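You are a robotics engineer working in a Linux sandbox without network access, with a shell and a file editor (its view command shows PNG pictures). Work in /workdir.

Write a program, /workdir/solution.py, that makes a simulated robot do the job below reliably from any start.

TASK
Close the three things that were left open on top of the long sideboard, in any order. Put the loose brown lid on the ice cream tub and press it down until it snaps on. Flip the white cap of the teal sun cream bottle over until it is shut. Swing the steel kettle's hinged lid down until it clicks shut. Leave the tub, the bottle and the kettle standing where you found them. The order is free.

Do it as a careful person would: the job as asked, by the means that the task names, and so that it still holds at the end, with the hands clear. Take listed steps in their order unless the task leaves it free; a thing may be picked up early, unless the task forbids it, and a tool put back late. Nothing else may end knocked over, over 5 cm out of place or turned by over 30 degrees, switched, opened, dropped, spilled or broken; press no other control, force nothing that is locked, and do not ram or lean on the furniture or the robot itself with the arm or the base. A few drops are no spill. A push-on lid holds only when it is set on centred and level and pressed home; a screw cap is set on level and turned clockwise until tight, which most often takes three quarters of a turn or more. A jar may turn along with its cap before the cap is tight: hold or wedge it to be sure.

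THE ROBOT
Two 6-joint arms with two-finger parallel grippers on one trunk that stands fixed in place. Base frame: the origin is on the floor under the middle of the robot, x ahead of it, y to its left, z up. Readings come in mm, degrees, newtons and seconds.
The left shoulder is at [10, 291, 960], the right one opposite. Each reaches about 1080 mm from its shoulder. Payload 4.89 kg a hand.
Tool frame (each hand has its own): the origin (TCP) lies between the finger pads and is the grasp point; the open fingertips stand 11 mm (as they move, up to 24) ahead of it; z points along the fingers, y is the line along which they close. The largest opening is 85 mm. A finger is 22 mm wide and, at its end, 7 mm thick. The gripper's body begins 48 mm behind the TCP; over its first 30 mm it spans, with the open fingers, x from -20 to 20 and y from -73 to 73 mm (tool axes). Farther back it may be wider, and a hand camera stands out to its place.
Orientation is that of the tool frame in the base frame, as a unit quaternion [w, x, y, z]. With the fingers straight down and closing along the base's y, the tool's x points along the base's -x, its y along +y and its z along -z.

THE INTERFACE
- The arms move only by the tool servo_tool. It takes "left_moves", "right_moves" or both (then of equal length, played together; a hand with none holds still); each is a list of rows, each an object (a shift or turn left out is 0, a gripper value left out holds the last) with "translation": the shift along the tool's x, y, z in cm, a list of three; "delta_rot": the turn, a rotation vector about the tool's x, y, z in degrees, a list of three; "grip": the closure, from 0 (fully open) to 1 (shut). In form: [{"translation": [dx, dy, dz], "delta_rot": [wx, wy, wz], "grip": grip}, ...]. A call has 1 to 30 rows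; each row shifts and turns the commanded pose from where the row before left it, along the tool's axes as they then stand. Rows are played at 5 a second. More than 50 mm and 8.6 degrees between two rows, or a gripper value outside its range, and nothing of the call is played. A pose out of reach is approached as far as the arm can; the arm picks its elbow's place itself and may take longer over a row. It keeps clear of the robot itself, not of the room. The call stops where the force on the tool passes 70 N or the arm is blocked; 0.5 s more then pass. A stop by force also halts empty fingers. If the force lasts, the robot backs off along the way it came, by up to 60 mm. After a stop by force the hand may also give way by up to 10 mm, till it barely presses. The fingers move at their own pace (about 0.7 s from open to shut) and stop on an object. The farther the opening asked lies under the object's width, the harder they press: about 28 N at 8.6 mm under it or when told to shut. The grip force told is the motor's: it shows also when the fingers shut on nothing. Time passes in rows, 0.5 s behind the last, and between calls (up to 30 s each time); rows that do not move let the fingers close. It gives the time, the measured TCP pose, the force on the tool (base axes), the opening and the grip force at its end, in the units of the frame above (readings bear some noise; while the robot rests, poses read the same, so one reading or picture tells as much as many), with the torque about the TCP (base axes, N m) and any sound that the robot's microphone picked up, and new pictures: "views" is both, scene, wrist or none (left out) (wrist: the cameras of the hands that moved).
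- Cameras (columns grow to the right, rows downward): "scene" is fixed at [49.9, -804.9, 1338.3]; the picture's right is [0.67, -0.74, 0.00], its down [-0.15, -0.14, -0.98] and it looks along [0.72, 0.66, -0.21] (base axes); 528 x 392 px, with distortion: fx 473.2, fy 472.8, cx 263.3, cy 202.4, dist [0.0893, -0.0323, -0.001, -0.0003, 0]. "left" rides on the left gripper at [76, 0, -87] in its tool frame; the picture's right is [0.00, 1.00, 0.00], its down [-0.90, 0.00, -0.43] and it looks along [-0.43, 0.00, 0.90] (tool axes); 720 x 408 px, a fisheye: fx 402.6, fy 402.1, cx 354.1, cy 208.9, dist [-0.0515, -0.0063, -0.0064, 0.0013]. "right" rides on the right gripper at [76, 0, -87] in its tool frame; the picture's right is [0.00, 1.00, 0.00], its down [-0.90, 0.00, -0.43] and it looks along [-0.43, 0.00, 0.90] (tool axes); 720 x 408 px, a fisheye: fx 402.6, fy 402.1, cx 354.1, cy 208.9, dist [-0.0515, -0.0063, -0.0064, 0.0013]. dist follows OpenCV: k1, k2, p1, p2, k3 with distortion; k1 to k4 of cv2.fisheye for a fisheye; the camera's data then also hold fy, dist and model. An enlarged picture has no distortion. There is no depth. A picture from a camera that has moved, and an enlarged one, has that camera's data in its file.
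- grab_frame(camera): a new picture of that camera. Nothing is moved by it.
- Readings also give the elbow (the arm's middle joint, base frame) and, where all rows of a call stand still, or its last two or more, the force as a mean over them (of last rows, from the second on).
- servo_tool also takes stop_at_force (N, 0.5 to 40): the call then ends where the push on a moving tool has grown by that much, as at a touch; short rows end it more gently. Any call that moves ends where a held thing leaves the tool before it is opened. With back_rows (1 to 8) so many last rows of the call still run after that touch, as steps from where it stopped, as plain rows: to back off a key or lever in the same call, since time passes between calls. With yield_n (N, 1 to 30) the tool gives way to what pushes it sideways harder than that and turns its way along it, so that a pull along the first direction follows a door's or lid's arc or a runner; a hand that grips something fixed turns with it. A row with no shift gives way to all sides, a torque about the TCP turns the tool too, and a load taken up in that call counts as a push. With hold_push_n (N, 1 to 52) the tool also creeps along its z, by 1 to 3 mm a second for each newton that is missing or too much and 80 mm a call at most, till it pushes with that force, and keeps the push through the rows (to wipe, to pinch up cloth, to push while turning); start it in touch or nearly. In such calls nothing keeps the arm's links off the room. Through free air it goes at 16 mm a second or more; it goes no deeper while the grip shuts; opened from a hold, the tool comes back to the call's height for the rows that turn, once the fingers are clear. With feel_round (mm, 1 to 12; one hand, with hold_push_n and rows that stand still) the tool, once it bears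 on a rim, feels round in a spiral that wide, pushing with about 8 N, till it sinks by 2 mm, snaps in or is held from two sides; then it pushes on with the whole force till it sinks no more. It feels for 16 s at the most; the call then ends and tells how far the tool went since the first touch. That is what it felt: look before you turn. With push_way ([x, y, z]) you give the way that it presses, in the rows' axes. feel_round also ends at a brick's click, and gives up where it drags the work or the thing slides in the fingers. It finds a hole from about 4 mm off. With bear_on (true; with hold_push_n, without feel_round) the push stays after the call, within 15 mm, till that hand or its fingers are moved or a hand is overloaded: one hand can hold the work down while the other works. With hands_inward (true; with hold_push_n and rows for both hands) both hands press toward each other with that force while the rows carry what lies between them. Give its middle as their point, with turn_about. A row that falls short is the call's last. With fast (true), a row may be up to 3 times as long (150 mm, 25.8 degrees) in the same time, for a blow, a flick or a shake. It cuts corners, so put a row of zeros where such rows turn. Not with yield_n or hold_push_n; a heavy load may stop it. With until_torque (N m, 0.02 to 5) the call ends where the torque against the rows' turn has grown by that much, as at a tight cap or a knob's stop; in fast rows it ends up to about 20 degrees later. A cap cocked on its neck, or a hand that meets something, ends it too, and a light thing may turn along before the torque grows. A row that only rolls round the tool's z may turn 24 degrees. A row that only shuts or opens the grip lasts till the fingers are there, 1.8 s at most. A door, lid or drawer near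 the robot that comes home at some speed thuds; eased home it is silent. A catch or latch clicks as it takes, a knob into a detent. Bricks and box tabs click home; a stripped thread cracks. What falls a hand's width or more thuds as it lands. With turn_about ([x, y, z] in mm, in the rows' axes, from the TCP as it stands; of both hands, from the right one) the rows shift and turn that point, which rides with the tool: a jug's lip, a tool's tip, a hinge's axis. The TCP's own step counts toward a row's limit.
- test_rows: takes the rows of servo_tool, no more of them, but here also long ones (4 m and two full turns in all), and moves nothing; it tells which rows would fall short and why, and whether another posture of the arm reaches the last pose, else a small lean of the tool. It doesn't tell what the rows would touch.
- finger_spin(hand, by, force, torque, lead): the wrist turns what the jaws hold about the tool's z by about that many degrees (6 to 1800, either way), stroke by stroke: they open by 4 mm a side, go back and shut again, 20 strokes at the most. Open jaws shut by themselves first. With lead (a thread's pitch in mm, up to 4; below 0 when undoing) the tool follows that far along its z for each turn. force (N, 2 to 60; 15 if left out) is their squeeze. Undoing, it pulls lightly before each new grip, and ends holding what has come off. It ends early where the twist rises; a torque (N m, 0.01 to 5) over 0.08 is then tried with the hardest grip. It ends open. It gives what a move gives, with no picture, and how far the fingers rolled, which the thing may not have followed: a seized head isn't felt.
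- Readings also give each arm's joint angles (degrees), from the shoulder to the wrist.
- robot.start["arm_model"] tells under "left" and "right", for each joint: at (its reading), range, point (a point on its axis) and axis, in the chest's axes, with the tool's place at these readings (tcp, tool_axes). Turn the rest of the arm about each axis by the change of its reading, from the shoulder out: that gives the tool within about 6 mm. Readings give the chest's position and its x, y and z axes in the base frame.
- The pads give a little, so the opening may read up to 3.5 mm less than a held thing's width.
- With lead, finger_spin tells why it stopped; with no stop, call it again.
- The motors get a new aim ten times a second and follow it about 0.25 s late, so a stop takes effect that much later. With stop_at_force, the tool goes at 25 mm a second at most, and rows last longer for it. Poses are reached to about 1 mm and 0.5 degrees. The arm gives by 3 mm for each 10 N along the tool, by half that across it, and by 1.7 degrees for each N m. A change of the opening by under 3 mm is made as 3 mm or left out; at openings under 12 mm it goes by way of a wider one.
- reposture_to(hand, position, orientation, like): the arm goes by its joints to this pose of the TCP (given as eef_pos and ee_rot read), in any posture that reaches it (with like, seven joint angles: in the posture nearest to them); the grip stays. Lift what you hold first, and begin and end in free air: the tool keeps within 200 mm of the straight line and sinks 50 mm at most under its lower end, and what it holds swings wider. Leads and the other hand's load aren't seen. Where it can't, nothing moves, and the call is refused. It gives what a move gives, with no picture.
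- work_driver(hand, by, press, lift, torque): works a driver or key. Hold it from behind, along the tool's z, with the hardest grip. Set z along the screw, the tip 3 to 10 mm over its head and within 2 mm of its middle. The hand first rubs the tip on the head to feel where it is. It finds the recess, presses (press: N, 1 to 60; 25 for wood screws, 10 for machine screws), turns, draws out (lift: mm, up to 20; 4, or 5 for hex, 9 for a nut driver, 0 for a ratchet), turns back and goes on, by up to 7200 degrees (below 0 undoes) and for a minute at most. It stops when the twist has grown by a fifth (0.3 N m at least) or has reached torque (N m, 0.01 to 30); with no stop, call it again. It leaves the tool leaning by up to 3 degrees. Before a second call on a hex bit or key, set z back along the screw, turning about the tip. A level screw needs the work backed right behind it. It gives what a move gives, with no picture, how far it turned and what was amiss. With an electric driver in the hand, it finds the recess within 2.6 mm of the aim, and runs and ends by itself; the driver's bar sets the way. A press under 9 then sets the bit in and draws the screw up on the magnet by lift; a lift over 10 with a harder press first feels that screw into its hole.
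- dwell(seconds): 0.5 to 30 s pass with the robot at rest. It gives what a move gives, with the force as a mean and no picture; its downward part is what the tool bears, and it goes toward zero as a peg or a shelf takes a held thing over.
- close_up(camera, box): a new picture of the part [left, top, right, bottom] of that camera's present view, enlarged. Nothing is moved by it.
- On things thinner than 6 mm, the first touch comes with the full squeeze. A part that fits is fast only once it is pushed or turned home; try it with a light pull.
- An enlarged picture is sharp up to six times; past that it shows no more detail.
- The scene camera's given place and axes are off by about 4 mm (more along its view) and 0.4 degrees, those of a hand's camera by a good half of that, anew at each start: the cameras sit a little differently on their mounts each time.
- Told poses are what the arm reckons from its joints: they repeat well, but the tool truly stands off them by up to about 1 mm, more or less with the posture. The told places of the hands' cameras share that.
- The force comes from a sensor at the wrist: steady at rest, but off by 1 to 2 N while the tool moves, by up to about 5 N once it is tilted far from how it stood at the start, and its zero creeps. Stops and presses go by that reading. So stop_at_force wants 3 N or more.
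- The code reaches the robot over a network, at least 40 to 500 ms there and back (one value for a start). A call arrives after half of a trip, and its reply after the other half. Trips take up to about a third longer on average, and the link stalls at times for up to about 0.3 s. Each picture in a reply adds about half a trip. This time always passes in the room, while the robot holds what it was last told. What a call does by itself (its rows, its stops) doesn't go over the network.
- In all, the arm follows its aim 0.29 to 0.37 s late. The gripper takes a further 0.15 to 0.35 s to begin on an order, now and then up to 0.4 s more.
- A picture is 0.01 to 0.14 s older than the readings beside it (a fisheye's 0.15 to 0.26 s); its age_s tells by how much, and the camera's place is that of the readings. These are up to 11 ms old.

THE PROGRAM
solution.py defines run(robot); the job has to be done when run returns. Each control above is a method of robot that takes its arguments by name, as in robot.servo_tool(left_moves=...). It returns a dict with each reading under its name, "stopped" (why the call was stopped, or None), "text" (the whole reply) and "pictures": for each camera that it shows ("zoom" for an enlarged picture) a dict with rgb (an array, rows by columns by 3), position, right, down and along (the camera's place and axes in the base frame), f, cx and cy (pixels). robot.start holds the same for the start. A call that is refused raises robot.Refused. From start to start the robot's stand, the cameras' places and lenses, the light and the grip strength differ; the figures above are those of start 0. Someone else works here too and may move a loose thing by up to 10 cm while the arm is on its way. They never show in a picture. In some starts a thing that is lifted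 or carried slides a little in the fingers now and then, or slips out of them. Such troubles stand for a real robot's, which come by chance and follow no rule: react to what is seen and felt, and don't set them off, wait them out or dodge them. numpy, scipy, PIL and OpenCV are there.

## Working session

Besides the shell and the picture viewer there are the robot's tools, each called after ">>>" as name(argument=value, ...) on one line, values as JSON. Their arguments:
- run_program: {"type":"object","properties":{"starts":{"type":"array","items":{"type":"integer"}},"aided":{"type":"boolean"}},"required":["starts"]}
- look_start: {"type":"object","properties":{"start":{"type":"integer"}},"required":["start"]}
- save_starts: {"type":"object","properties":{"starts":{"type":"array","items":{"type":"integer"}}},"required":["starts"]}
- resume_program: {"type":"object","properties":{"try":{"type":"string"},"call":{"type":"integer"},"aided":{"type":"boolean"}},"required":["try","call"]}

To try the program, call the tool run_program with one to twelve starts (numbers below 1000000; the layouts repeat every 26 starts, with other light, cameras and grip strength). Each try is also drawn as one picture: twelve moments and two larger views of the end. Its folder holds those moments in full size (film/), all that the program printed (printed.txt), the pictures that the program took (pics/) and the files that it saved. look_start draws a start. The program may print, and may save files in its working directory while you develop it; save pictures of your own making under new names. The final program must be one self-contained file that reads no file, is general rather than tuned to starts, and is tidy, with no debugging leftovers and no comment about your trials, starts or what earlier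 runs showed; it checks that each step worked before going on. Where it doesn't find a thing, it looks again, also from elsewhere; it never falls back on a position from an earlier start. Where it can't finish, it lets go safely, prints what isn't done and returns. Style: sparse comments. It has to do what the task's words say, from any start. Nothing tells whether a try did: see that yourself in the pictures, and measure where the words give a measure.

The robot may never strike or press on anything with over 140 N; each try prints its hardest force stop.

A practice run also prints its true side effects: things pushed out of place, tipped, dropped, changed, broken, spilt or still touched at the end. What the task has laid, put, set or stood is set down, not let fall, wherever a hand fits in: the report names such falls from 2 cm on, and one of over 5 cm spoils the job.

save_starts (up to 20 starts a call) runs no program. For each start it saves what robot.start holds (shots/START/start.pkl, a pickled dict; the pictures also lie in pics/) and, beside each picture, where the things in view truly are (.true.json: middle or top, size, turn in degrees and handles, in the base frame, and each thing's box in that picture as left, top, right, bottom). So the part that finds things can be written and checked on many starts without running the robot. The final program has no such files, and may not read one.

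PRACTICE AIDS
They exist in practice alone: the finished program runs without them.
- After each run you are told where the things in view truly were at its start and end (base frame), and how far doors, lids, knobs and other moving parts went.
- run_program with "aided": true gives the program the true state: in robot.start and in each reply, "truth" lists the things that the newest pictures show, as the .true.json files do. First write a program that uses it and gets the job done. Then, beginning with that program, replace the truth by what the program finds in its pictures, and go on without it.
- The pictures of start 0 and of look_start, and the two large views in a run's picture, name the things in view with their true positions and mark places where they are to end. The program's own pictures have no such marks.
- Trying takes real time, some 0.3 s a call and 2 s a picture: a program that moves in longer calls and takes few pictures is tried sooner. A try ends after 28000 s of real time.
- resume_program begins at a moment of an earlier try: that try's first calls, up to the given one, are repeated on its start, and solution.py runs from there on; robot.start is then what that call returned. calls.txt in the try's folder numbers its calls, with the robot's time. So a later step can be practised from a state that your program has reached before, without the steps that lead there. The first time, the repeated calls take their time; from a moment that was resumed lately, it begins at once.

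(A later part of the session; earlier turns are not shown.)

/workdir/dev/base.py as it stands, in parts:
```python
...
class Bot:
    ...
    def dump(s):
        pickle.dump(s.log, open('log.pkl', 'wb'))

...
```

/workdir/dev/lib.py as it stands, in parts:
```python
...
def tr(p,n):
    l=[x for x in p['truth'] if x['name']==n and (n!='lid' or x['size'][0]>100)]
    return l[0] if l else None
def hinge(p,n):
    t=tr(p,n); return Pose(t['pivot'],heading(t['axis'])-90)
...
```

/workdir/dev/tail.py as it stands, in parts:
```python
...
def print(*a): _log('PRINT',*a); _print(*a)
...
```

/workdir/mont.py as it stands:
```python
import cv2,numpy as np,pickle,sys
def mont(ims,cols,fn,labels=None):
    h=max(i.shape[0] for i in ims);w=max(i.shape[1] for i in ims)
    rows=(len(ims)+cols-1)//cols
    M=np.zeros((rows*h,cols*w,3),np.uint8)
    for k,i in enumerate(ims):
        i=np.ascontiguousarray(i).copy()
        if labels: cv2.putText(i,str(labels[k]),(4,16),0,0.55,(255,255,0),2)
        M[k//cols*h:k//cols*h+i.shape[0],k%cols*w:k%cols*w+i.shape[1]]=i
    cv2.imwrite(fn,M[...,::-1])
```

```bash
cd /workdir && cat src/c_arm.py src/d_hinged.py
```

```text
# ---------------------------------------------------------------- the arms

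WIDE = 85.
TIP, OPEN_TIP = 24., 10.7  # how far the shut and the open fingertips stand ahead of the TCP


class Arm:
    def __init__(self, robot, side, sounds):
        self.robot, self.side, self.sounds, self.reading = robot, side, sounds, robot.start
        self.base = np.add(robot.start['arm_model'][side]['point'][0], robot.start['chest position'])
        self.home = Pose([450, .62 * self.base[1], 1250], hand_axes())
        self.lens = self.pose.inverse @ View(robot.start['pictures'][side]).camera
        self.lens_shift = np.zeros(3)

    @property
    def pose(self):
        w, x, y, z = self.reading[self.side + '_ee_rot']
        return Pose(self.reading[self.side + '_eef_pos'], Rotation.from_quat([x, y, z, w]).as_matrix())

    @property
    def opening(self):
        return self.reading[self.side + '_opening']

    def heard(self, sound):
        return any(sound in text for text in self.sounds)

    def rows(self, way, step, turn):
        rows, at = [], self.pose
        for goal in way:
            spin = turn_of(at.R.T @ goal.R)
            count = int(max(norm(goal.p - at.p) / step, norm(spin) / turn)) + 1
            for i in range(count):
                shift = (goal.p - at.p) @ at.R @ rot_by(spin * i / count) / count
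                rows.append({'translation': (shift / 10).tolist(), 'delta_rot': (spin / count).tolist()})
            at = goal
        return rows

    def play(self, rows, **options):
        """Plays the rows; gives the reason if they were stopped."""
        for i in range(0, len(rows), 30):
            self.reading = self.robot.servo_tool(**{self.side + '_moves': rows[i:i + 30]}, **options)
            self.sounds += [text for text in self.reading['text'].splitlines() if 'heard' in text]
            if self.reading['stopped']:
                return self.reading['stopped']
        return None

    def reaches(self, *way):
        return 'fall short' not in self.robot.test_rows(**{self.side + '_moves': self.rows(way, 200, 45)})['text']

    def move(self, *way, step=35., turn=7., opening=None, **options):
        rows = self.rows(way, step, turn) + [{}, {}]
        if opening is not None:
            rows[0]['grip'] = 1 - opening / WIDE
        stopped = self.play(rows, **options)
        if stopped or not self.pose.near(way[-1], 25, 5):
            raise Trouble(f'the {self.side} hand did not get through: {stopped or "out of reach"}')

    def grip(self, opening):
        self.play([{'grip': 1 - opening / WIDE}] + [{}] * 3)

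    def rise(self, height):
        self.play(self.rows([self.pose + height * UP], 15, 7) + [{}])

    def touch(self, shift, force=3.5, step=2.):
        """Creeps along the shift; tells whether it met something."""
        return bool(self.play(self.rows([self.pose + shift], step, 7), stop_at_force=force))

    def press(self, sound):
        """Presses straight down, harder and harder until the sound comes."""
        for force in (5, 10, 15, 20, 27, 35, 43, 52, 52):
            if self.heard(sound) or self.play([{}] * 5, hold_push_n=force, push_way=(-self.pose.R[2]).tolist()):
                break

    def reposture(self, pose, like):
        x, y, z, w = Rotation.from_matrix(pose.R).as_quat()
        self.reading = self.robot.reposture_to(hand=self.side, position=pose.p.tolist(),
                                               orientation=[w, x, y, z], like=like)
        if not self.pose.near(pose, 25, 5):
            raise Trouble(f'the {self.side} arm could not change its posture')

    def go_home(self):
        if not self.pose.near(self.home, 20, 5):
            self.move(self.pose + np.clip(1150 - self.pose.p[2], 0, 20) * UP, self.home)

    def frame(self):
        return View(self.robot.grab_frame(camera=self.side)['pictures'][self.side], self.lens_shift)

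    def zoom(self, target, radius):
        """An enlarged picture of the surroundings of a point."""
        wide = View(self.robot.start['pictures'][self.side])
        wide.camera = self.pose @ self.lens
        px = wide.project(Pose(target, wide.camera.R)(ring(radius, radius, count=8)))
        low = np.clip(px.min(0), 0, wide.size - 40)
        box = np.r_[low, np.clip(px.max(0), low + 40, wide.size)].astype(int).tolist()
        return View(self.robot.close_up(camera=self.side, box=box)['pictures']['zoom'], self.lens_shift)

    def aimed(self, target, distance, yaw, pitch):
        """The hand's pose from which its camera looks at the target."""
        axes = hand_axes(yaw, pitch)
        return Pose(target - axes @ self.lens([0, 0, distance]), axes)

    def go_look(self, target, distance, yaw, pitch):
        """Aims the camera as asked or, where the arm is too short, more nearly from the shoulder."""
        straight = heading(target - self.base)
        for share in (0, .25, .5, 1):
            pose = self.aimed(target, distance, yaw + share * (straight - yaw) / 2, min(pitch + 36 * share, 50))
            if self.reaches(pose):
                return self.move(pose, opening=WIDE)
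        raise Trouble(f'the {self.side} hand cannot get near enough to look')

    def look(self, target, radius, distance, yaw, pitch):
        self.go_look(target, distance, yaw, pitch)
        return self.zoom(target, radius)

    def scan(self, stations, probes, heights, yaws, enough):
        """Looks over the sideboard from one station (x, y, z, yaw, pitch) after another; yields likely poses."""
        for x, y, z, yaw, pitch in stations:
            views = []
            for side in (-1, 1):
                self.move(Pose([x, y + 50 * side, z], hand_axes(yaw - 5 * side, pitch)), opening=WIDE)
                views.append(self.frame())
            centre = np.array([800, y + 300 * np.sin(np.radians(yaw)), np.mean(heights)])
            pose, score = search(views, probes, centre, (250, 350, np.ptp(heights) / 2), (5, 5, 8), yaws)
            if score > enough:
                yield pose


# ---------------------------------------------------------------- the kettle and the bottle
# Their origins lie on their hinges, and a shut lid points along -x.
# Parts are (map, points of a convex body); probes are (map, weight, points).

def swung(points, angle):
    return np.asarray(points, float) @ rot('y', angle).T


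class Hinged:
    """A thing whose lid is swung over with the shut fingertips and then pressed until it clicks."""

    def __init__(self, left, right):
        self.left, self.right, self.hinge = left, right, None

    def identify(self, arm, views, guesses):
        """The angle at which the lid stands, or None if the thing is not there; also notes the hinge's pose."""
        for angles in ([self.OPEN], np.linspace(0, self.OPEN, 12)):
            fits = [(fit(views, self.parts(angle), guess), angle) for guess in guesses for angle in angles]
            found, angle = max(fits, key=lambda pair: pair[0].match.mean())
            if np.all(found.match > self.MATCH):
                self.hinge = found.pose
                arm.lens_shift += found.lens_shift
                return angle
        return None

    def shows(self, view, angle, slack):
        found = fit([view], self.parts(angle), self.hinge, (8, 4, 2), within=1.2)
        return found.match[0] > self.MATCH[0] and found.pose.apart(self.hinge) < slack

    def close(self):
        arm, angle = self.find()
        if angle > 0 or not arm.heard('click'):
            arm.sounds.clear()
            over, behind, *arc = self.way(arm, self.hinge)
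            arm.move(over, opening=0)
            if not self.shows(arm.frame(), angle, self.SLACK):
                raise Trouble('it is no longer where it was seen')
            try:
                arm.move(behind, step=5, stop_at_force=6)
                arm.move(*arc, step=self.STEP, stop_at_force=self.SWING_FORCE)
                if not arm.touch(-35 * UP, 3, 1.5):
                    raise Trouble('the fingers did not meet its lid')
                arm.press('click')
            finally:
                arm.rise(70)
        if not arm.heard('click'):
            raise Trouble('its lid did not click')
        if not any(self.shows(view, 0, 15) for view in self.views(arm, self.hinge)):
            raise Trouble('its lid does not look shut')


class Kettle(Hinged):
    NAME = 'the kettle'
    OPEN, STEP, SWING_FORCE, SLACK, MATCH = 82., 5., 25., 10., (.3, .2, .04)
    STATIONS = [(560, -290, 1200, -12, 38), (520, -150, 1230, -30, 40), (540, -300, 1150, -5, 50), (560, -80, 1200, 0, 38)]
    LID = np.maximum(lathe([(52.8, -6.6), (57.9, -1.3), (57.9, 2.1), (45, 5.5), (20, 8.2)], -61.4),
                     [-103.5, -np.inf, -np.inf])
    KNOB = lathe([(8.5, 17.8), (11.5, 20.3), (11.5, 24.5), (7.5, 27.5)], -74.3)
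    HANDLE = np.vstack([lathe([(9.7, -24)], 54.3), lathe([(9.7, -125)], 68.1)])

    def parts(self, angle):
        return [('darkness', swung(self.LID, angle)), ('darkness', swung(self.KNOB, angle)), ('darkness', self.HANDLE)]

    def probes(self, angle):
        lid = swung(np.vstack([ring(38, 40, 2, count=10) - [58, 0, 0], [[-74.5, 0, 22]] * 3]), angle)
        above = swung(np.vstack([ring(45, 45, 30, count=8) - [65, 0, 0], [[-74.5, 0, 42]] * 2]), angle)
        handle = np.vstack([line([15, 0, -14], [45, 0, -15], 3), line([56, 0, -30], [66, 0, -120], 5)])
        beside = np.vstack([line([80, 0, -10], [90, 0, -110], 4), line([30, 0, -45], [36, 0, -100], 3)])
        return [('black', 1, lid), ('black', -1, above), ('black', .6, handle), ('black', -.6, beside)]

    def views(self, arm, hinge):
        for yaw, pitch in ((-15, 20), (-45, 45), (-5, 45)):
            yield arm.look(hinge([-15, 0, 0]), 150, 360, yaw, pitch)

    def find(self):
        arm = self.right
        for angle in (self.OPEN, 0):
            probes = self.probes(angle)
            for rough in arm.scan(self.STATIONS, probes, (930, 1090), range(0, 360, 15), 1.):
                views = list(self.views(arm, rough))
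                guess, _ = search(views, probes, rough.p, (110, 110, 50), 5, range(0, 360, 10))
                standing = self.identify(arm, views, [guess])
                if standing is not None:
                    return arm, standing
        raise Trouble('it was not found')

    def way(self, arm, hinge):
        side = np.sign(hinge.R[0, 1])
        axes = hand_axes(heading(side * hinge.R[:, 1]), 40)

        def beside_knob(angle, above, aside=28):
            return Pose(hinge(swung([-78, -side * aside, above], angle)) - 16 * axes[:, 2], axes)

        way = [beside_knob(self.OPEN, 50, 110) + 30 * UP, beside_knob(self.OPEN, 45)]
        way += [beside_knob(angle, 20) for angle in (self.OPEN, 70, 55, 40, 25, 12)]
        if not arm.reaches(*way):
            raise Trouble('it is out of reach')
        return way


class Bottle(Hinged):
    NAME = 'the sun cream bottle'
    OPEN, STEP, SWING_FORCE, SLACK, MATCH = 130., 3., 10., 5., (.5, .5, .35)
    STATIONS = [(580, -60, 1180, 25, 12), (560, -130, 1250, 20, 15), (520, 0, 1200, 40, 25), (560, -260, 1220, 0, 15)]
    MIDDLE = np.array([-15.5, 0., 0.])
    BODY = np.vstack([ring(17.2 - d, 27.5 - d, z, 3.7) for d, z in ((4.2, -17.2), (1.4, -19.2), (0, -24.2), (0, -90))]) + MIDDLE
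    COLLAR = lathe([(14.75, -1.4), (14.75, -12.8)]) + MIDDLE
    CAP = lathe([(14.75, -1.7), (14.75, 1.9)]) + MIDDLE
    # Where the leading edge of the fingertips goes: (behind, above) the hinge.
    SWEEP = [(36, 60), (36, 14), (26, 14), (22, 17), (16, 20), (10, 22), (4, 23), (-2, 23), (-8, 22), (-14, 20),
             (-20, 17), (-25, 13)]

    def parts(self, angle):
        cap, collar = swung(self.CAP, angle), self.COLLAR
        if angle < 40:
            cap = collar = np.vstack([cap, collar])
        return [('paleness', cap), ('paleness', collar), ('cyanness', self.BODY)]

    def probes(self):
        return [('teal', 1, np.vstack([ring(14, 24, z, 4., 10) for z in (-45, -70)])),
                ('teal', -1, np.vstack([ring(45, 40, z, 2., 10) for z in (-25, -70)])),
                ('white', 1, ring(11, 11, -7, count=8))]

    def views(self, arm, hinge):
        for yaw, pitch in ((-35, 8), (0, 35), (35, 8)):
            yield arm.look(hinge([-8, 0, -15]), 75, 260, heading(hinge.p - arm.base) + yaw * np.sign(arm.base[1]), pitch)

    def find(self):
        for rough in self.right.scan(self.STATIONS, self.probes(), (860, 1020), range(0, 180, 30), 1.1):
            arm, other = sorted((self.left, self.right), key=lambda arm: norm(rough.p - arm.base))
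            other.go_home()
            views = list(self.views(arm, Pose(rough.p, 0)))
            top, _ = search(views, self.probes(), rough.p, (70, 70, 50), 4, range(0, 180, 15))
            sides = [self.hinge.yaw] if self.hinge else [top.yaw, top.yaw + 180]
            standing = self.identify(arm, views, [top.facing(yaw) @ Pose(-self.MIDDLE, 0) for yaw in sides])
            if standing is not None:
                return arm, standing
            self.left.go_home()
        raise Trouble('it was not found')

    def way(self, arm, hinge):
        """The sweep with upright fingers or, where the arm is too short for that, with the hand leaning sideways."""
        hand = hinge.facing(heading(hinge.p - arm.base))
        outward = (hinge.p - arm.base) * FLAT / norm(hinge.p - arm.base)
        side = np.sign(outward @ hand.R[:, 1])
        for lean, pitch in ((0, 0), (15, 0), (25, 0), (25, 10), (30, 15)):
            axes = hand.R @ rot('x', side * lean) @ hand_axes(0, pitch)
            edge = [11 * (hand.R[:, 0] @ hinge.R[:, 0]), -6 * side * (lean > 0), TIP]
            way = [Pose(hinge([behind, 0, above]) - axes @ edge, axes) for behind, above in self.SWEEP]
            if arm.reaches(way[0] + 20 * outward, *way):
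                return way
        raise Trouble('it is out of reach')
```

```bash
cd /workdir && cat src/e_tub.py src/f_run.py; cat dev/tail.py; cat sub.py rep.py
```

```text
# ---------------------------------------------------------------- the tub
# The lid's and the tub's origins lie in the middle of their tops, x along their length.

LID_A, LID_B, LID_HEIGHT, TUB_A, TUB_B, ROUNDING = 85.4, 58.45, 9.5, 81.2, 55.9, 3.94
SEATED = 4.7  # the top of the loosely seated lid over the rim
LID_PARTS = [('redness', ring(LID_A, LID_B, -.5, ROUNDING, 96))]
LID_PROBES = [('warm', 1, ring(LID_A - 6, LID_B - 6, 0, ROUNDING, 28)),
              ('warm', -1, ring(LID_A + 7, LID_B + 7, 0, ROUNDING, 28)),
              ('lettering', .7, ring(30, 10, count=6))]
RIM = ring(TUB_A, TUB_B, 0, ROUNDING, 96)
TUB_PARTS = [('paleness', np.vstack([RIM, ring(TUB_A - 1.1, TUB_B - 1.1, -10.7, ROUNDING, 96)]))]
TUB_PROBES = [('white', 1, ring(TUB_A - 2.5, TUB_B - 2.5, 0, ROUNDING, 32)),
              ('white', -1, ring(TUB_A + 11, TUB_B + 11, 0, ROUNDING, 24)),
              ('warm', .7, ring(55, 32, 0, ROUNDING, 12))]
# The front edge of the black top; the tops of the white doors reach 20 mm beyond it.
EDGE_PROBES = [(name, 1, np.vstack([line([x, -160, 0], [x, 160, 0], 33) for x in offsets]))
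               for name, offsets in (('black', (2, 4, 10)), ('white', (-2, -4, -10)))]


class Tub:
    """The flat lid is slid over the sideboard's edge, taken there by its faces, set on the tub and pressed home."""
    NAME = 'the ice cream tub'
    STATIONS = [(580, 260, 1230, 0, 5), (560, 380, 1250, -10, 12), (560, 120, 1250, 0, 12), (500, 260, 1300, 0, 20)]
    UPRIGHT = Pose([540, 350, 1020], hand_axes()), [0, 10, 0, 100, 110, 90, 0]
    LEVEL = Pose([590, 350, 1010], hand_axes(0, 90, 90)), [0, 20, 0, 130, 60, -90, 90]
    INSET = 31.  # the lid's middle behind the edge when it is taken
    CARRY = 70.  # over the rim, so that the lid clears it even if it sags
    AJAR = 38.

    def __init__(self, hand, eye):
        self.hand, self.eye = hand, eye
        self.print = self.tub = self.edge = self.felt_height = self.held = None

    def close(self):
        if not (self.print and self.lid_on_tub()):
            self.tub = self.find_tub()
            self.carry(self.slide_to_edge(self.find_lid()))
        self.seat()

    def find(self, name, probes, parts, heights, sights):
        for rough in self.hand.scan(self.STATIONS, probes, heights, range(0, 180, 8), .9):
            views = [self.hand.look(rough.p, 140, 330, yaw, pitch) for yaw, pitch in sights]
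            guess, _ = search(views, probes, rough.p, (70, 70, 30), 3, rough.yaw + np.arange(-24, 25, 4))
            found = fit(views, parts, guess)
            if found.match[0] > .5:
                self.hand.lens_shift += found.lens_shift
                return found.pose, views[-1]
        raise Trouble(f'the {name} was not found')

    def find_tub(self):
        return self.find('tub', TUB_PROBES, TUB_PARTS, (810, 960), ((-50, 0), (-10, 25), (25, -5)))[0].facing(-90)

    def find_lid(self):
        heights = self.tub.p[2] - np.array([110, 60])
        lid, view = self.find('lid', LID_PROBES, LID_PARTS, heights, ((40, -5), (-50, 0), (0, -8)))
        self.print = Print(view, fit([view], LID_PARTS, lid).pose)
        return lid

    def find_edge(self, lid):
        for aside in (0, -120, 120):
            near = lid.p + [-90, aside, -LID_HEIGHT]
            self.hand.move(self.hand.aimed(near, 330, 0, 0))
            edge, score = search([self.hand.frame()], EDGE_PROBES, near, (220, 0, 0), 2, range(-30, 31))
            if score > 1:
                return edge
        raise Trouble("the sideboard's edge was not found")

    def see_lid(self, guess):
        for yaw, pitch in ((0, -8), (-40, 5)):
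            lid = self.print.locate(self.hand.look(guess.p, 140, 330, yaw, pitch), guess)
            if lid:
                return lid
        return None

    def lid_on_tub(self):
        lid = self.see_lid(self.tub + SEATED * UP)
        return lid if lid and lid.p[2] > self.tub.p[2] - 10 and lid.tilt < 20 else None

    def meet(self, lid, opening):
        """Sets the fingertips on the middle of the lid."""
        hand, axes = self.hand, hand_axes(wrap(lid.yaw, 90))
        hand.move(Pose(lid.p + 120 * UP, axes), Pose(lid.p + 45 * UP, axes), step=20, opening=opening)
        if not hand.touch(-50 * UP) or hand.pose.p[2] > lid.p[2] + 36:
            hand.rise(100)
            raise Trouble('the fingers did not meet the lid')

    def drag(self, lid, goal, force, step):
        """Slides the lid to the goal under the fingertips."""
        hand = self.hand
        hand.play([{}] * 3, hold_push_n=force)
        end = Pose(goal.p * FLAT, goal.yaw) @ Pose(lid.p * FLAT, lid.yaw).inverse @ hand.pose
        hand.play(hand.rows([end], step, step / 2) + [{}, {}], hold_push_n=force)
        hand.rise(100)

    def slide_to_edge(self, lid):
        self.edge = self.edge or self.find_edge(lid)
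        lane, tub = self.edge.inverse(lid.p)[1], self.edge.inverse(self.tub(RIM))[:, 1]
        lane = max(lane, tub.max() + LID_B + 20) if lane > tub.mean() else min(lane, tub.min() - LID_B - 20)
        goal = self.edge @ Pose([self.INSET, lane, LID_HEIGHT], 0)
        lid = lid.facing(goal.yaw)
        for _ in range(5):
            off = goal.inverse @ lid
            if -12 < off.p[0] < 4 and abs(off.p[1]) < 12 and abs(off.yaw) < 4:
                return Pose([*lid.p[:2], self.felt_height or lid.p[2]], lid.yaw)
            self.meet(lid, WIDE)
            self.felt_height = self.hand.pose.p[2] - OPEN_TIP
            self.drag(lid, goal @ Pose([-4, 0, 0], 0), 5, 5)
            lid = self.see_lid(goal)
            if not lid:
                break
        raise Trouble('the lid could not be slid to the edge')

    def holding(self):
        return 4 < self.hand.opening < 16

    def carry(self, lid):
        hand = self.hand
        hand.move(self.UPRIGHT[0])
        hand.reposture(*self.LEVEL)
        try:
            self.take(lid)
            self.set_down(self.bring_over())
        finally:
            if self.holding():
                self.put_back(lid)
            hand.rise(max(980 - hand.pose.p[2], 10))
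            hand.move(self.LEVEL[0])
            self.eye.go_home()
            hand.reposture(*self.UPRIGHT)

    def way_in(self, lid):
        """The fingers come at the lid's end as aslant as the wrist allows, to leave it room for the quarter turn."""
        def way(slant):
            axes = hand_axes(lid.yaw + slant, 90, 90)
            grasp = Pose(lid([15 - LID_A, 0, -LID_HEIGHT / 2]) - TIP * axes[:, 2], axes)
            before = grasp + -45 * lid.R[:, 0]
            return Pose(before.p + 110 * UP, rot('z', -10) @ axes), before, grasp

        for slant in range(45, 20, -3):
            if self.hand.reaches(*way(slant + 2)):
                return way(slant)
        raise Trouble('the lid is out of reach')

    def take(self, lid):
        hand = self.hand
        above, before, grasp = self.way_in(lid)
        hand.move(above, before, step=25, opening=self.AJAR)
        if not hand.touch(grasp.p - hand.pose.p, 6, 5):
            seen = self.print.locate(self.eye.look(lid.p, 135, 560, 65, 15), lid)
            if seen and seen.near(lid, 12, 6):
                hand.grip(0)
                if self.holding():
                    self.held = hand.pose.inverse @ lid
                    hand.move(hand.pose + (self.tub.p[2] + self.CARRY - lid.p[2]) * UP, step=15)
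                    return
                hand.grip(self.AJAR)
        hand.move(before, step=8)
        raise Trouble('the lid could not be taken')

    def watch_lid(self):
        """The held lid as the other hand sees it."""
        guess = self.hand.pose @ self.held
        for radius in (130, 180):
            lid = self.holding() and self.print.locate(self.eye.zoom(guess.p, radius), guess)
            if lid:
                self.held = self.hand.pose.inverse @ lid
                return lid
        raise Trouble('the lid was lost on the way')

    def watch_tub(self):
        """The tub as the other hand sees it; that hand then stays put to watch the lid come."""
        guess = self.tub
        for yaw in (55, 55, 40, 65):
            tub, match, _ = fit([self.eye.look(guess.p, 125, 450, yaw, 17)], TUB_PARTS, guess)
            if match[0] > .5 and tub.near(guess, 20, 10):
                self.tub = self.tub if tub.near(self.tub, 8, 2) else tub
                return tub
            guess = search([self.eye.frame()], TUB_PROBES, self.tub.p, (160, 160, 0), 3, range(0, 180, 4))[0].facing(-90)
        raise Trouble('the tub was lost from sight')

    def bring(self, goal, step=18, **options):
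        """Moves the held lid's middle straight to the goal."""
        start = self.hand.pose @ self.held
        spin = turn_of(start.R.T @ goal.R)
        way = [Pose(start.p + share * (goal.p - start.p), start.R @ rot_by(share * spin)) @ self.held.inverse
               for share in np.linspace(0, 1, int(norm(spin) / 15) + 2)[1:]]
        if not self.hand.reaches(*way):
            raise Trouble('the wrist cannot turn the lid that far')
        self.hand.move(*way, step=step, turn=4, **options)

    def bring_over(self):
        start = self.hand.pose @ self.held
        self.eye.go_look(start.p, 450, 65, 20)
        self.watch_lid()
        for _ in range(3):
            self.bring(Pose(start.p, start.yaw))
            tub = self.watch_tub()
            self.bring(tub + self.CARRY * UP)
            seen, match, _ = fit([self.eye.zoom(tub.p, 125)], TUB_PARTS, tub, (3, 2))
            if match[0] > .25 and seen.near(tub, 4, 1.5):
                return tub
        self.bring(Pose(start.p, start.yaw))
        raise Trouble('the tub is no longer where it was seen')

    def set_down(self, tub):
        """The far skirt goes just beyond the far rim, where it catches when the lower finger is drawn out."""
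        hand = self.hand
        for _ in range(7):
            lid = self.watch_lid()
            sag = np.degrees(np.arccos(min(abs(self.held.R[1, 2]), 1)))
            if sag > 25 or lid.apart(tub) > 45:
                raise Trouble('the lid has slid too far in the fingers')
            goal = tub @ Pose([3.5, 0, 25 + sag / 2], rot('y', 1.5))
            if lid.near(goal, 2, .8) and lid.apart(goal) < .8:
                break
            self.bring(goal, 5, stop_at_force=8)
        if not hand.touch(-28 * UP, 3.5, 1.):
            raise Trouble("the tub's rim was not felt")
        hand.move(hand.pose + 7.5 * UP, opening=20)
        hand.move(hand.pose + -45 * tub.R[:, 0], step=3)

    def put_back(self, lid):
        """Lays the held lid down where it was taken, with the hand level."""
        hand = self.hand
        hand.rise(max(self.tub.p[2] + self.CARRY - hand.pose.p[2], 5))
        now = hand.pose @ self.held
        slant = wrap(heading(hand.pose.R[:, 2]) - now.yaw)
        axes = hand_axes(lid.yaw + np.clip(slant, -20, 40), 90, 90)
        place = Pose(lid.p - axes @ self.held.p * FLAT - LID_HEIGHT / 2 * UP, axes)
        hand.move(place + 160 * UP, place + 100 * UP, step=15, turn=4)
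        hand.touch(place.p - hand.pose.p, 8, 4)
        hand.grip(self.AJAR)
        hand.move(hand.pose + -45 * lid.R[:, 0], step=8)

    def seat(self):
        """Nudges the lid until it lies level round the rim, then presses it on."""
        pressed = False
        for _ in range(10):
            lid = self.lid_on_tub()
            if not lid:
                raise Trouble('the lid is not on the tub')
            if self.hand.heard('snap') and lid.tilt < 2:
                return
            askew = abs(wrap(lid.yaw - self.tub.yaw))
            pressed = lid.tilt < 1.1 and askew < 3 and not pressed
            if pressed:
                self.meet(lid, 0)
                self.hand.press('snap')
                self.hand.rise(100)
            else:
                # The skirt rides on the rim at the lid's high side, so the tub lies that way.
                uphill = -lid.R[:, 2] * FLAT / max(norm(lid.R[:2, 2]), .02)
                self.tub += uphill * max(3.5 - (self.tub.p - lid.p) @ uphill, 0)
                self.meet(lid, WIDE if askew > 1.5 else 0)
                self.drag(lid, self.tub, 3, 1)
        raise Trouble('the lid did not snap on')


# ---------------------------------------------------------------- the job

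def attempt(robot, name, step):
    try:
        step()
        return True
    except (Trouble, robot.Refused) as trouble:
        print(f'{name}: {trouble}')
        return False


def run(robot):
    sounds = []
    left, right = Arm(robot, 'left', sounds), Arm(robot, 'right', sounds)

    def clear_hands():
        for arm in (left, right):
            attempt(robot, f'the {arm.side} arm', arm.go_home)

    clear_hands()
    left_open = []
    for thing in (Kettle(left, right), Bottle(left, right), Tub(left, right)):
        sounds.clear()
        for _ in range(4):
            closed = attempt(robot, thing.NAME, thing.close)
            clear_hands()
            if closed:
                break
        else:
            left_open.append(thing.NAME)
    print('Not closed: ' + ', '.join(left_open) if left_open else 'All three are closed.')


# ======== development logging only
import pickle, traceback, sys
np.set_printoptions(precision=2, suppress=True, linewidth=200)
_OUT=[]; _PICS=[]; _T={}
def _log(*a): _OUT.append(' '.join(str(x) for x in a))
Pose.__repr__=lambda s:f'<{s.p[0]:.1f} {s.p[1]:.1f} {s.p[2]:.1f} y{s.yaw:.1f} t{s.tilt:.1f}>'
def _state(r):
    o=[]
    for x in r.get('truth') or []:
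        n=x['name']; t=None
        if n in('flip cap','kettle lid'): t=f"{x['now']} {[int(v) for v in x['pivot']]} y{wrap(heading(x['axis'])-90):.0f}"
        if n in('sun cream bottle','ice cream tub') or (n=='lid' and x['size'][0]>100): t=f"{[int(v) for v in x['centre']]} y{x.get('yaw')} t{x.get('tilt')}"
        if t and _T.get(n)!=t: _T[n]=t; o.append('TRUE '+n[:4]+' '+t)
    return ' | '.join(o)
class _Proxy:
    def __init__(s,r): s.r=r; s.start=r.start; s.Refused=r.Refused; s.n=0
    def __getattr__(s,name):
        def call(**kw):
            s.n+=1; r=getattr(s.r,name)(**kw)
            who='/'.join(f.name for f in traceback.extract_stack()[:-1] if f.filename==_log.__code__.co_filename and f.name not in('run','attempt','play','close','<listcomp>','g','<genexpr>','<module>'))
            if name=='test_rows':
                if 'short' in r['text']: _log(s.n,who,r['text'][:160])
            elif name in('grab_frame','close_up'):
                p=dict(list(r['pictures'].values())[0]); p.update(tag=who,cam=kw['camera'],truth=r.get('truth'),call=s.n); _PICS.append(p); _log(s.n,who,'PIC',len(_PICS)-1,_state(r))
            else:
                h='left' if 'left_moves' in kw or kw.get('hand')=='left' else 'right'
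                extra=[l for l in r['text'].split('\n') if not l.startswith(('left','right','chest','clock','stopped'))]
                _log(s.n,who,h[0],f"t{r['clock']:.0f}",r[h+'_eef_pos'],'F',r[h+'_force'],'op',r[h+'_opening'],kw.get('hold_push_n',''),('T' if 'as much as was' in r['stopped'] else 'STOP '+r['stopped'][:150]) if r['stopped'] else '',extra or '',_state(r))
            r=dict(r); r.pop('truth',None)
            return r
        return call
def _wrap(f,name):
    def g(*a,**k):
        r=f(*a,**k); _log('   ',name,sys._getframe(1).f_code.co_name,r, a[0].lens_shift if name=='measure' else ''); return r
    return g
search=_wrap(search,'search'); fit=_wrap(fit,'fit'); Print.locate=_wrap(Print.locate,'locate'); Fit.__repr__=lambda s:f'{s.pose} {s.match} {s.lens_shift}'
_run=run; _print=print
def print(*a): _log('PRINT',*a); _print(*a)
def run(robot):
    try: _run(_Proxy(robot))
    except Exception: _log('CRASH',traceback.format_exc()); raise
    finally:
        open('log.txt','w').write('\n'.join(_OUT)+'\n'); pickle.dump(_PICS,open('log.pkl','wb'))
def sub(f,a,b):
    s=open(f).read(); assert s.count(a)==1,(f,a,s.count(a)); open(f,'w').write(s.replace(a,b))
def between(f,a,b,new):
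    s=open(f).read(); i=s.index(a); j=s.index(b,i) if b else len(s); open(f,'w').write(s[:i]+new+s[j:])
import sys,glob,re
pat=sys.argv[2] if len(sys.argv)>2 else 'PRINT|STOP|CRASH'
for f in sorted(glob.glob(f'runs/{sys.argv[1]}*/log.txt')):
    print('==',f.split('/')[1])
    for l in open(f):
        if re.search(pat,l): print(re.sub(r' +',' ',l.rstrip())[:210])
```

```bash
cd /workdir && ls runs | tail -20; head -40 runs/018_start110/log.txt | cut -c1-220; echo; head -30 runs/018_start116/log.txt | cut -c1-220; cat dev/lib.py
```

```text
011_start115
012_start24
013_start0
014_start116
014_start117
014_start118
014_start119
014_start120
014_start121
014_start122
014_start123
015_start116
016_start116
017_start121
018_start110
018_start116
018_start117
018_start119
018_start120
018_start121
1 clear_hands/go_home/move l t2 [450.4, 260.9, 1250.4] F [0.0, -0.2, -0.1] op 85.1    TRUE ice  [772, 163, 839] y-91.0 t0 | TRUE flip 130.0 [764, 13, 937] y-1 | TRUE kett 81.8 [889, -369, 1012] y89
2 clear_hands/go_home/move r t4 [450.1, -260.3, 1249.8] F [0.0, -0.2, 0.5] op 85.1    
3 find/scan/move r t7 [560.1, -340.5, 1200.9] F [0.3, -0.8, -1.1] op 85.1    
4 find/scan/frame PIC 0 
5 find/scan/move r t8 [559.9, -240.0, 1200.2] F [0.1, -1.4, -0.5] op 85.1    
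6 find/scan/frame PIC 1 
    search scan (<895.0 -372.4 1010.0 y90.0 t0.0>, 1.4539588689804077) 
8 find/views/look/go_look/move r t12 [744.5, -348.2, 1204.3] F [0.4, -0.9, 0.0] op 85.1    
9 find/views/look/zoom PIC 2 
11 find/views/look/go_look/move r t14 [737.0, -229.6, 1121.3] F [0.8, -1.8, -0.4] op 85.1    TRUE sun  [749, 13, 866] y-91.0 t0
12 find/views/look/zoom PIC 3 
14 find/views/look/go_look/move r t17 [671.5, -368.0, 1121.2] F [0.1, -0.9, -0.9] op 85.1    
15 find/views/look/zoom PIC 4 
    search find (<885.0 -372.4 1015.0 y80.0 t0.0>, 1.3485466241836548) 
    fit identify <884.9 -368.2 1012.2 y80.9 t0.0> [0.35 0.11 0.19] [-0.28  0.21  0.66] 
    fit identify <888.8 -367.5 1013.8 y87.6 t0.0> [0.36 0.06 0.21] [-0.89  0.08 -1.06] 
    fit identify <887.7 -368.1 1011.5 y85.1 t0.0> [0.18 0.02 0.18] [-0.37 -0.13  1.47] 
    fit identify <884.0 -366.5 1011.7 y81.6 t0.0> [0.13 0.02 0.21] [0.13 0.06 0.67] 
    fit identify <881.2 -366.1 1011.1 y79.0 t0.0> [0.09 0.   0.18] [0.17 0.22 1.48] 
    fit identify <879.5 -366.6 1017.1 y80.0 t0.0> [0.03 0.01 0.16] [-0.08 -0.02  0.35] 
    fit identify <880.9 -366.4 1016.8 y80.5 t0.0> [0.03 0.03 0.18] [-0.08  0.04  0.34] 
    fit identify <876.4 -366.5 1020.0 y77.2 t0.0> [0.02 0.08 0.15] [-0.12  0.09  1.03] 
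    fit identify <879.9 -367.1 1019.3 y80.6 t0.0> [0.03 0.   0.16] [-0.35  0.14 -0.16] 
    fit identify <885.2 -365.9 1015.5 y84.4 t0.0> [0.06 0.08 0.16] [-0.04 -0.12 -1.51] 
    fit identify <877.3 -365.3 1016.6 y78.4 t0.0> [0.08 0.11 0.18] [ 0.17 -0.02 -0.17] 
    fit identify <885.5 -366.1 1013.6 y83.6 t0.0> [0.13 0.04 0.19] [ 0.08 -0.46 -1.36] 
    fit identify <884.9 -368.2 1012.2 y80.9 t0.0> [0.35 0.11 0.19] [-0.28  0.21  0.66] 
16 find/scan/move r t22 [520.2, -199.9, 1230.1] F [0.7, -1.5, -0.9] op 85.1    
17 find/scan/frame PIC 5 
18 find/scan/move r t24 [520.2, -100.0, 1230.1] F [0.7, -1.5, -0.9] op 85.1    
19 find/scan/frame PIC 6 
    search scan (<885.0 -360.0 1002.0 y75.0 t0.0>, 1.2963571548461914) 
21 find/views/look/go_look/move r t28 [730.9, -335.5, 1195.8] F [-0.1, -1.1, -0.1] op 85.1    
22 find/views/look/zoom PIC 7 
24 find/views/look/go_look/move r t31 [723.3, -215.8, 1112.8] F [0.8, -1.6, -0.3] op 85.1    
25 find/views/look/zoom PIC 8 
27 find/views/look/go_look/move r t34 [657.8, -356.2, 1113.0] F [0.6, -1.0, -1.2] op 85.1    
28 find/views/look/zoom PIC 9 
    search find (<885.0 -370.0 1017.0 y90.0 t0.0>, 1.3551483154296875) 
    fit identify <889.5 -365.8 1011.6 y89.0 t0.0> [0.64 0.66 0.16] [0.36 0.54 3.46] 

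1 clear_hands/go_home/move l t2 [450.2, 259.9, 1249.9] F [0.0, 0.0, -0.3] op 85.1    TRUE ice  [759, 189, 839] y-89.0 t0 | TRUE flip 130.0 [757, 39, 937] y1 | TRUE kett 81.8 [899, -336, 1012] y91
2 clear_hands/go_home/move r t4 [449.7, -260.4, 1250.2] F [-0.3, -0.4, -0.1] op 85.1    
3 find/scan/move r t7 [560.2, -340.3, 1199.3] F [-2.1, 0.2, 0.2] op 85.1    
4 find/scan/frame PIC 0 
5 find/scan/move r t8 [560.0, -239.4, 1200.7] F [-2.3, 0.1, -0.5] op 85.1    
6 find/scan/frame PIC 1 
    search scan (<895.0 -337.4 1018.0 y90.0 t0.0>, 1.4807225465774536) 
8 find/views/look/go_look/move r t11 [745.2, -312.8, 1212.9] F [-1.0, 0.2, -0.2] op 85.1    
9 find/views/look/zoom PIC 2 
11 find/views/look/go_look/move r t14 [736.9, -195.5, 1129.3] F [-3.7, 1.7, -0.9] op 85.1    TRUE sun  [742, 39, 866] y-89.0 t0
12 find/views/look/zoom PIC 3 
14 find/views/look/go_look/move r t16 [672.7, -333.6, 1129.1] F [-2.4, 0.2, 0.0] op 85.1    
15 find/views/look/zoom PIC 4 
    search find (<890.0 -342.4 1013.0 y90.0 t0.0>, 1.308000087738037) 
    fit identify <879.5 -333.3 1012.9 y90.3 t0.0> [0.32 0.09 0.13] [-0.01 -0.23 -3.16] 
    fit identify <890.1 -336.5 1015.0 y98.9 t0.0> [0.36 0.07 0.16] [-1.22 -0.19 -1.67] 
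    fit identify <893.6 -338.7 1011.4 y93.4 t0.0> [0.2  0.03 0.13] [-0.53 -0.41  0.08] 
    fit identify <888.5 -338.3 1011.2 y94.3 t0.0> [0.14 0.01 0.19] [-0.29 -0.13 -0.02] 
    fit identify <885.4 -338.1 1011.4 y91.5 t0.0> [0.12 0.   0.16] [-0.06  0.2   0.49] 
    fit identify <883.5 -337.9 1011.0 y89.7 t0.0> [0.09 0.04 0.18] [0.07 0.2  0.91] 
    fit identify <885.6 -337.8 1009.9 y91.4 t0.0> [0.06 0.05 0.18] [0.12 0.18 0.18] 
    fit identify <883.0 -336.6 1015.5 y85.7 t0.0> [0.04 0.08 0.11] [ 0.09 -0.07 -0.57] 
    fit identify <879.8 -337.6 1021.8 y88.0 t0.0> [0.03 0.09 0.17] [-0.05  0.09  0.23] 
    fit identify <885.6 -337.4 1020.1 y90.4 t0.0> [0.07 0.03 0.1 ] [0.12 0.12 0.08] 
    fit identify <890.1 -337.6 1015.5 y89.7 t0.0> [0.07 0.1  0.15] [ 0.11 -0.21 -0.79] 
    fit identify <887.9 -337.5 1012.7 y82.3 t0.0> [0.08 0.02 0.19] [0.11 0.5  2.02] 
    fit identify <879.5 -333.3 1012.9 y90.3 t0.0> [0.32 0.09 0.13] [-0.01 -0.23 -3.16] 
16 find/scan/move r t21 [520.2, -201.1, 1230.5] F [-2.6, 0.0, -0.6] op 85.1    
17 find/scan/frame PIC 5 
18 find/scan/move r t23 [519.9, -99.8, 1230.1] F [-3.1, 0.6, -1.1] op 85.1    
import sys,pickle,time,glob; sys.path[:0]=['/workdir','/workdir/dev']
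from mont import *
exec(''.join(open(f).read() for f in sorted(glob.glob('/workdir/src/*.py'))))
np.set_printoptions(precision=2,suppress=True,linewidth=200)
def tr(p,n):
    l=[x for x in p['truth'] if x['name']==n and (n!='lid' or x['size'][0]>100)]
    return l[0] if l else None
def hinge(p,n):
    t=tr(p,n); return Pose(t['pivot'],heading(t['axis'])-90)
def draw(v,parts,pose,size=360,crop=None):
    im=np.uint8(255*(v.rgb/255)**.7).copy(); allp=[]
    for n,pts in parts:
        _,px,_=silhouette(v,pose,pts); allp.append(px)
        for q in px: cv2.circle(im,(int(q[0]*16),int(q[1]*16)),20,(0,255,0),-1,cv2.LINE_AA,4)
    a=np.vstack(allp); c=(a.min(0)+a.max(0))/2; w=int((a.max(0)-a.min(0)).max()*1.2)
    im=cv2.getRectSubPix(im,(w,w),tuple(map(float,np.clip(c,0,400 if im.shape[0]<500 and 0 else 719))))
    return cv2.resize(im[::-1,::-1].copy(),(size,size),interpolation=cv2.INTER_AREA)
def fake():
    a=Arm.__new__(Arm); a.lens_shift=np.zeros(3); a.evidence=np.c_[np.diag([.55,.55,.35]),np.zeros(3)]; return a
Pose.__repr__=lambda s:f'<{s.p[0]:.1f} {s.p[1]:.1f} {s.p[2]:.1f} y{s.yaw:.1f} t{s.tilt:.1f}>'
def truepose(p,kind):
    if kind=='kettle': return hinge(p,'kettle lid')
    if kind=='bottle': return hinge(p,'flip cap')
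    t=tr(p,{'tub':'ice cream tub','lid':'lid'}[kind]); return Pose([*t['centre'][:2],884 if kind=='tub' else 799.5],t['yaw'])
def groups(L):
    z=[p for p in L if p['tag'].endswith('zoom')]; fv=[p for p in z if p['tag'].startswith('find/views')]
    b=[p for p in fv if p['f']>1000]
    return dict(kettle=fv[:3],bottle=b[:3],tub=[p for p in z if p['tag'].startswith('find_tub')][:3],lid=[p for p in z if p['tag'].startswith('find_lid')][:3],obs=[p for p in z if 'watch_tub' in p['tag']][:1])
```

```bash
cd /workdir && python3 rep.py 018 'reposture|PRINT|CRASH|STOP' | head -60; cat dev/x.py; cat mont.py show.py
```

```text
== 018_start110
112 carry/reposture l t173 [590.0, 350.2, 1009.8] F [2.3, -2.3, 0.7] op 85.1
143 carry/reposture l t227 [539.9, 350.4, 1019.9] F [0.0, -0.4, -0.1] op 20.5
PRINT All three are closed.
== 018_start116
110 carry/reposture l t162 [589.6, 350.0, 1010.4] F [3.0, 0.8, 0.3] op 84.8
142 carry/reposture l t214 [539.8, 349.9, 1020.0] F [-0.5, -0.8, -0.4] op 20.5
PRINT All three are closed.
== 018_start117
94 carry/reposture l t156 [590.5, 350.0, 1009.7] F [3.6, -1.1, -0.4] op 85.1
125 carry/reposture l t210 [539.6, 350.2, 1020.6] F [0.3, -0.9, -0.3] op 20.3
PRINT All three are closed.
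== 018_start119
108 carry/reposture l t191 [589.8, 350.0, 1010.3] F [-2.1, 4.0, -7.5] op 84.8
140 carry/reposture l t252 [540.4, 349.8, 1019.8] F [0.3, 0.5, -0.2] op 20.4
PRINT All three are closed.
== 018_start120
PRINT the ice cream tub: it found no way there; nothing moved
136 carry/reposture l t224 [590.2, 349.8, 1010.4] F [0.0, 4.6, -1.4] op 85.3
168 carry/reposture l t281 [540.4, 350.0, 1019.7] F [-0.1, 0.0, -0.1] op 20.4
PRINT All three are closed.
== 018_start121
96 carry/reposture l t155 [590.3, 350.0, 1010.2] F [-5.4, -1.7, 0.3] op 85.0
127 carry/reposture l t210 [540.4, 349.8, 1019.9] F [-0.1, -0.6, -0.1] op 19.9
PRINT All three are closed.
def mk(robot,side='left'):
    a=Arm.__new__(Arm); a.robot=robot; a.side=side; a.sounds=[]; a.reading=robot.start; return a
def show(a,tag=''):
    r=a.reading; h=a.side; _T.pop('lid',None)
    _print(tag,r['clock'],a.pose.p,'op',a.opening,'gf',r[h+'_gripper_force'],'F',r[h+'_force'],r['stopped'] or '',_state(r))
import cv2,numpy as np,pickle,sys
def mont(ims,cols,fn,labels=None):
    h=max(i.shape[0] for i in ims);w=max(i.shape[1] for i in ims)
    rows=(len(ims)+cols-1)//cols
    M=np.zeros((rows*h,cols*w,3),np.uint8)
    for k,i in enumerate(ims):
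        i=np.ascontiguousarray(i).copy()
        if labels: cv2.putText(i,str(labels[k]),(4,16),0,0.55,(255,255,0),2)
        M[k//cols*h:k//cols*h+i.shape[0],k%cols*w:k%cols*w+i.shape[1]]=i
    cv2.imwrite(fn,M[...,::-1])
import sys,glob
from mont import *
d=sorted(glob.glob('runs/*'))[-1] if sys.argv[1]=='-' else glob.glob('runs/'+sys.argv[1]+'*')[0]
L=pickle.load(open(d+'/log.pkl','rb'))
w=int(sys.argv[2]); cols=int(sys.argv[3])
idx=eval(sys.argv[4]) if len(sys.argv)>4 else range(len(L))
ims=[]
for i in idx:
    p=L[i]; im=p['rgb']
    if p['cam']!='scene':
        if abs(p['right'][2])>.7: im=np.rot90(im,1 if p['right'][2]>0 else 3)
        else: im=im[::-1,::-1]
    s=w/max(im.shape[:2]); ims.append(cv2.resize(np.ascontiguousarray(im),None,fx=s,fy=s,interpolation=cv2.INTER_AREA))
mont(ims,cols,'v/a.png',[f"{i} {L[i].get('tag','')}" for i in idx]); print(d,len(L))
```

```bash
cd /workdir && cat > dev/t13.py <<'E'
from lib import *
sets=[]
for d in sorted(glob.glob('/workdir/runs/01[0-8]_*')):
    try: L=pickle.load(open(d+'/log.pkl','rb'))
    except Exception: continue
    fv=[p for p in L if p['tag'].startswith('find/views') and p['tag'].endswith('zoom') and p['f']<1000 and p['cam']=='right' and p['truth'] and tr(p,'kettle lid')]
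    for i in range(0,len(fv)-2,3):
        if fv[i+2]['call']-fv[i]['call']<=8: sets.append((d.split('/')[-1],fv[i:i+3]))
print(len(sets)); pickle.dump(sets,open('/workdir/dev/ksets.pkl','wb'))
for n,s in sets: print(n,[int(p['f']) for p in s],hinge(s[0],'kettle lid'),tr(s[0],'kettle lid')['now'])
E
cd dev && python3 t13.py; nproc
```

```text
19
013_start0 [801, 804, 805] <857.0 -458.0 1012.0 y83.1 t0.0> 81.8
014_start116 [804, 801, 807] <899.0 -336.0 1012.0 y91.1 t0.0> 81.8
014_start117 [802, 808, 805] <844.0 -387.0 1012.0 y87.1 t0.0> 81.8
014_start118 [802, 808, 804] <804.0 -381.0 1012.0 y84.9 t0.0> 81.8
014_start119 [806, 802, 805] <924.0 -287.0 1012.0 y94.0 t0.0> 81.8
014_start120 [804, 805, 805] <787.0 -423.0 1012.0 y84.2 t0.0> 81.8
014_start121 [805, 805, 805] <804.0 -371.0 1012.0 y86.0 t0.0> 81.8
014_start122 [804, 806, 806] <907.0 -262.0 1012.0 y95.8 t0.0> 81.8
014_start122 [801, 805, 805] <907.0 -262.0 1012.0 y95.8 t0.0> 81.8
014_start123 [801, 803, 806] <865.0 -220.0 1012.0 y95.1 t0.0> 81.8
018_start110 [803, 804, 805] <889.0 -369.0 1012.0 y88.9 t0.0> 81.8
018_start110 [805, 806, 806] <889.0 -369.0 1012.0 y88.9 t0.0> 81.8
018_start116 [804, 805, 805] <899.0 -336.0 1012.0 y91.1 t0.0> 81.8
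018_start116 [803, 805, 803] <899.0 -336.0 1012.0 y91.1 t0.0> 81.8
018_start117 [807, 803, 802] <844.0 -387.0 1012.0 y87.1 t0.0> 81.8
018_start119 [805, 804, 804] <924.0 -287.0 1012.0 y94.0 t0.0> 81.8
018_start119 [805, 803, 806] <924.0 -287.0 1012.0 y94.0 t0.0> 81.8
018_start120 [803, 804, 806] <787.0 -423.0 1012.0 y84.2 t0.0> 81.8
018_start121 [803, 808, 802] <804.0 -371.0 1012.0 y86.0 t0.0> 81.8
2
```

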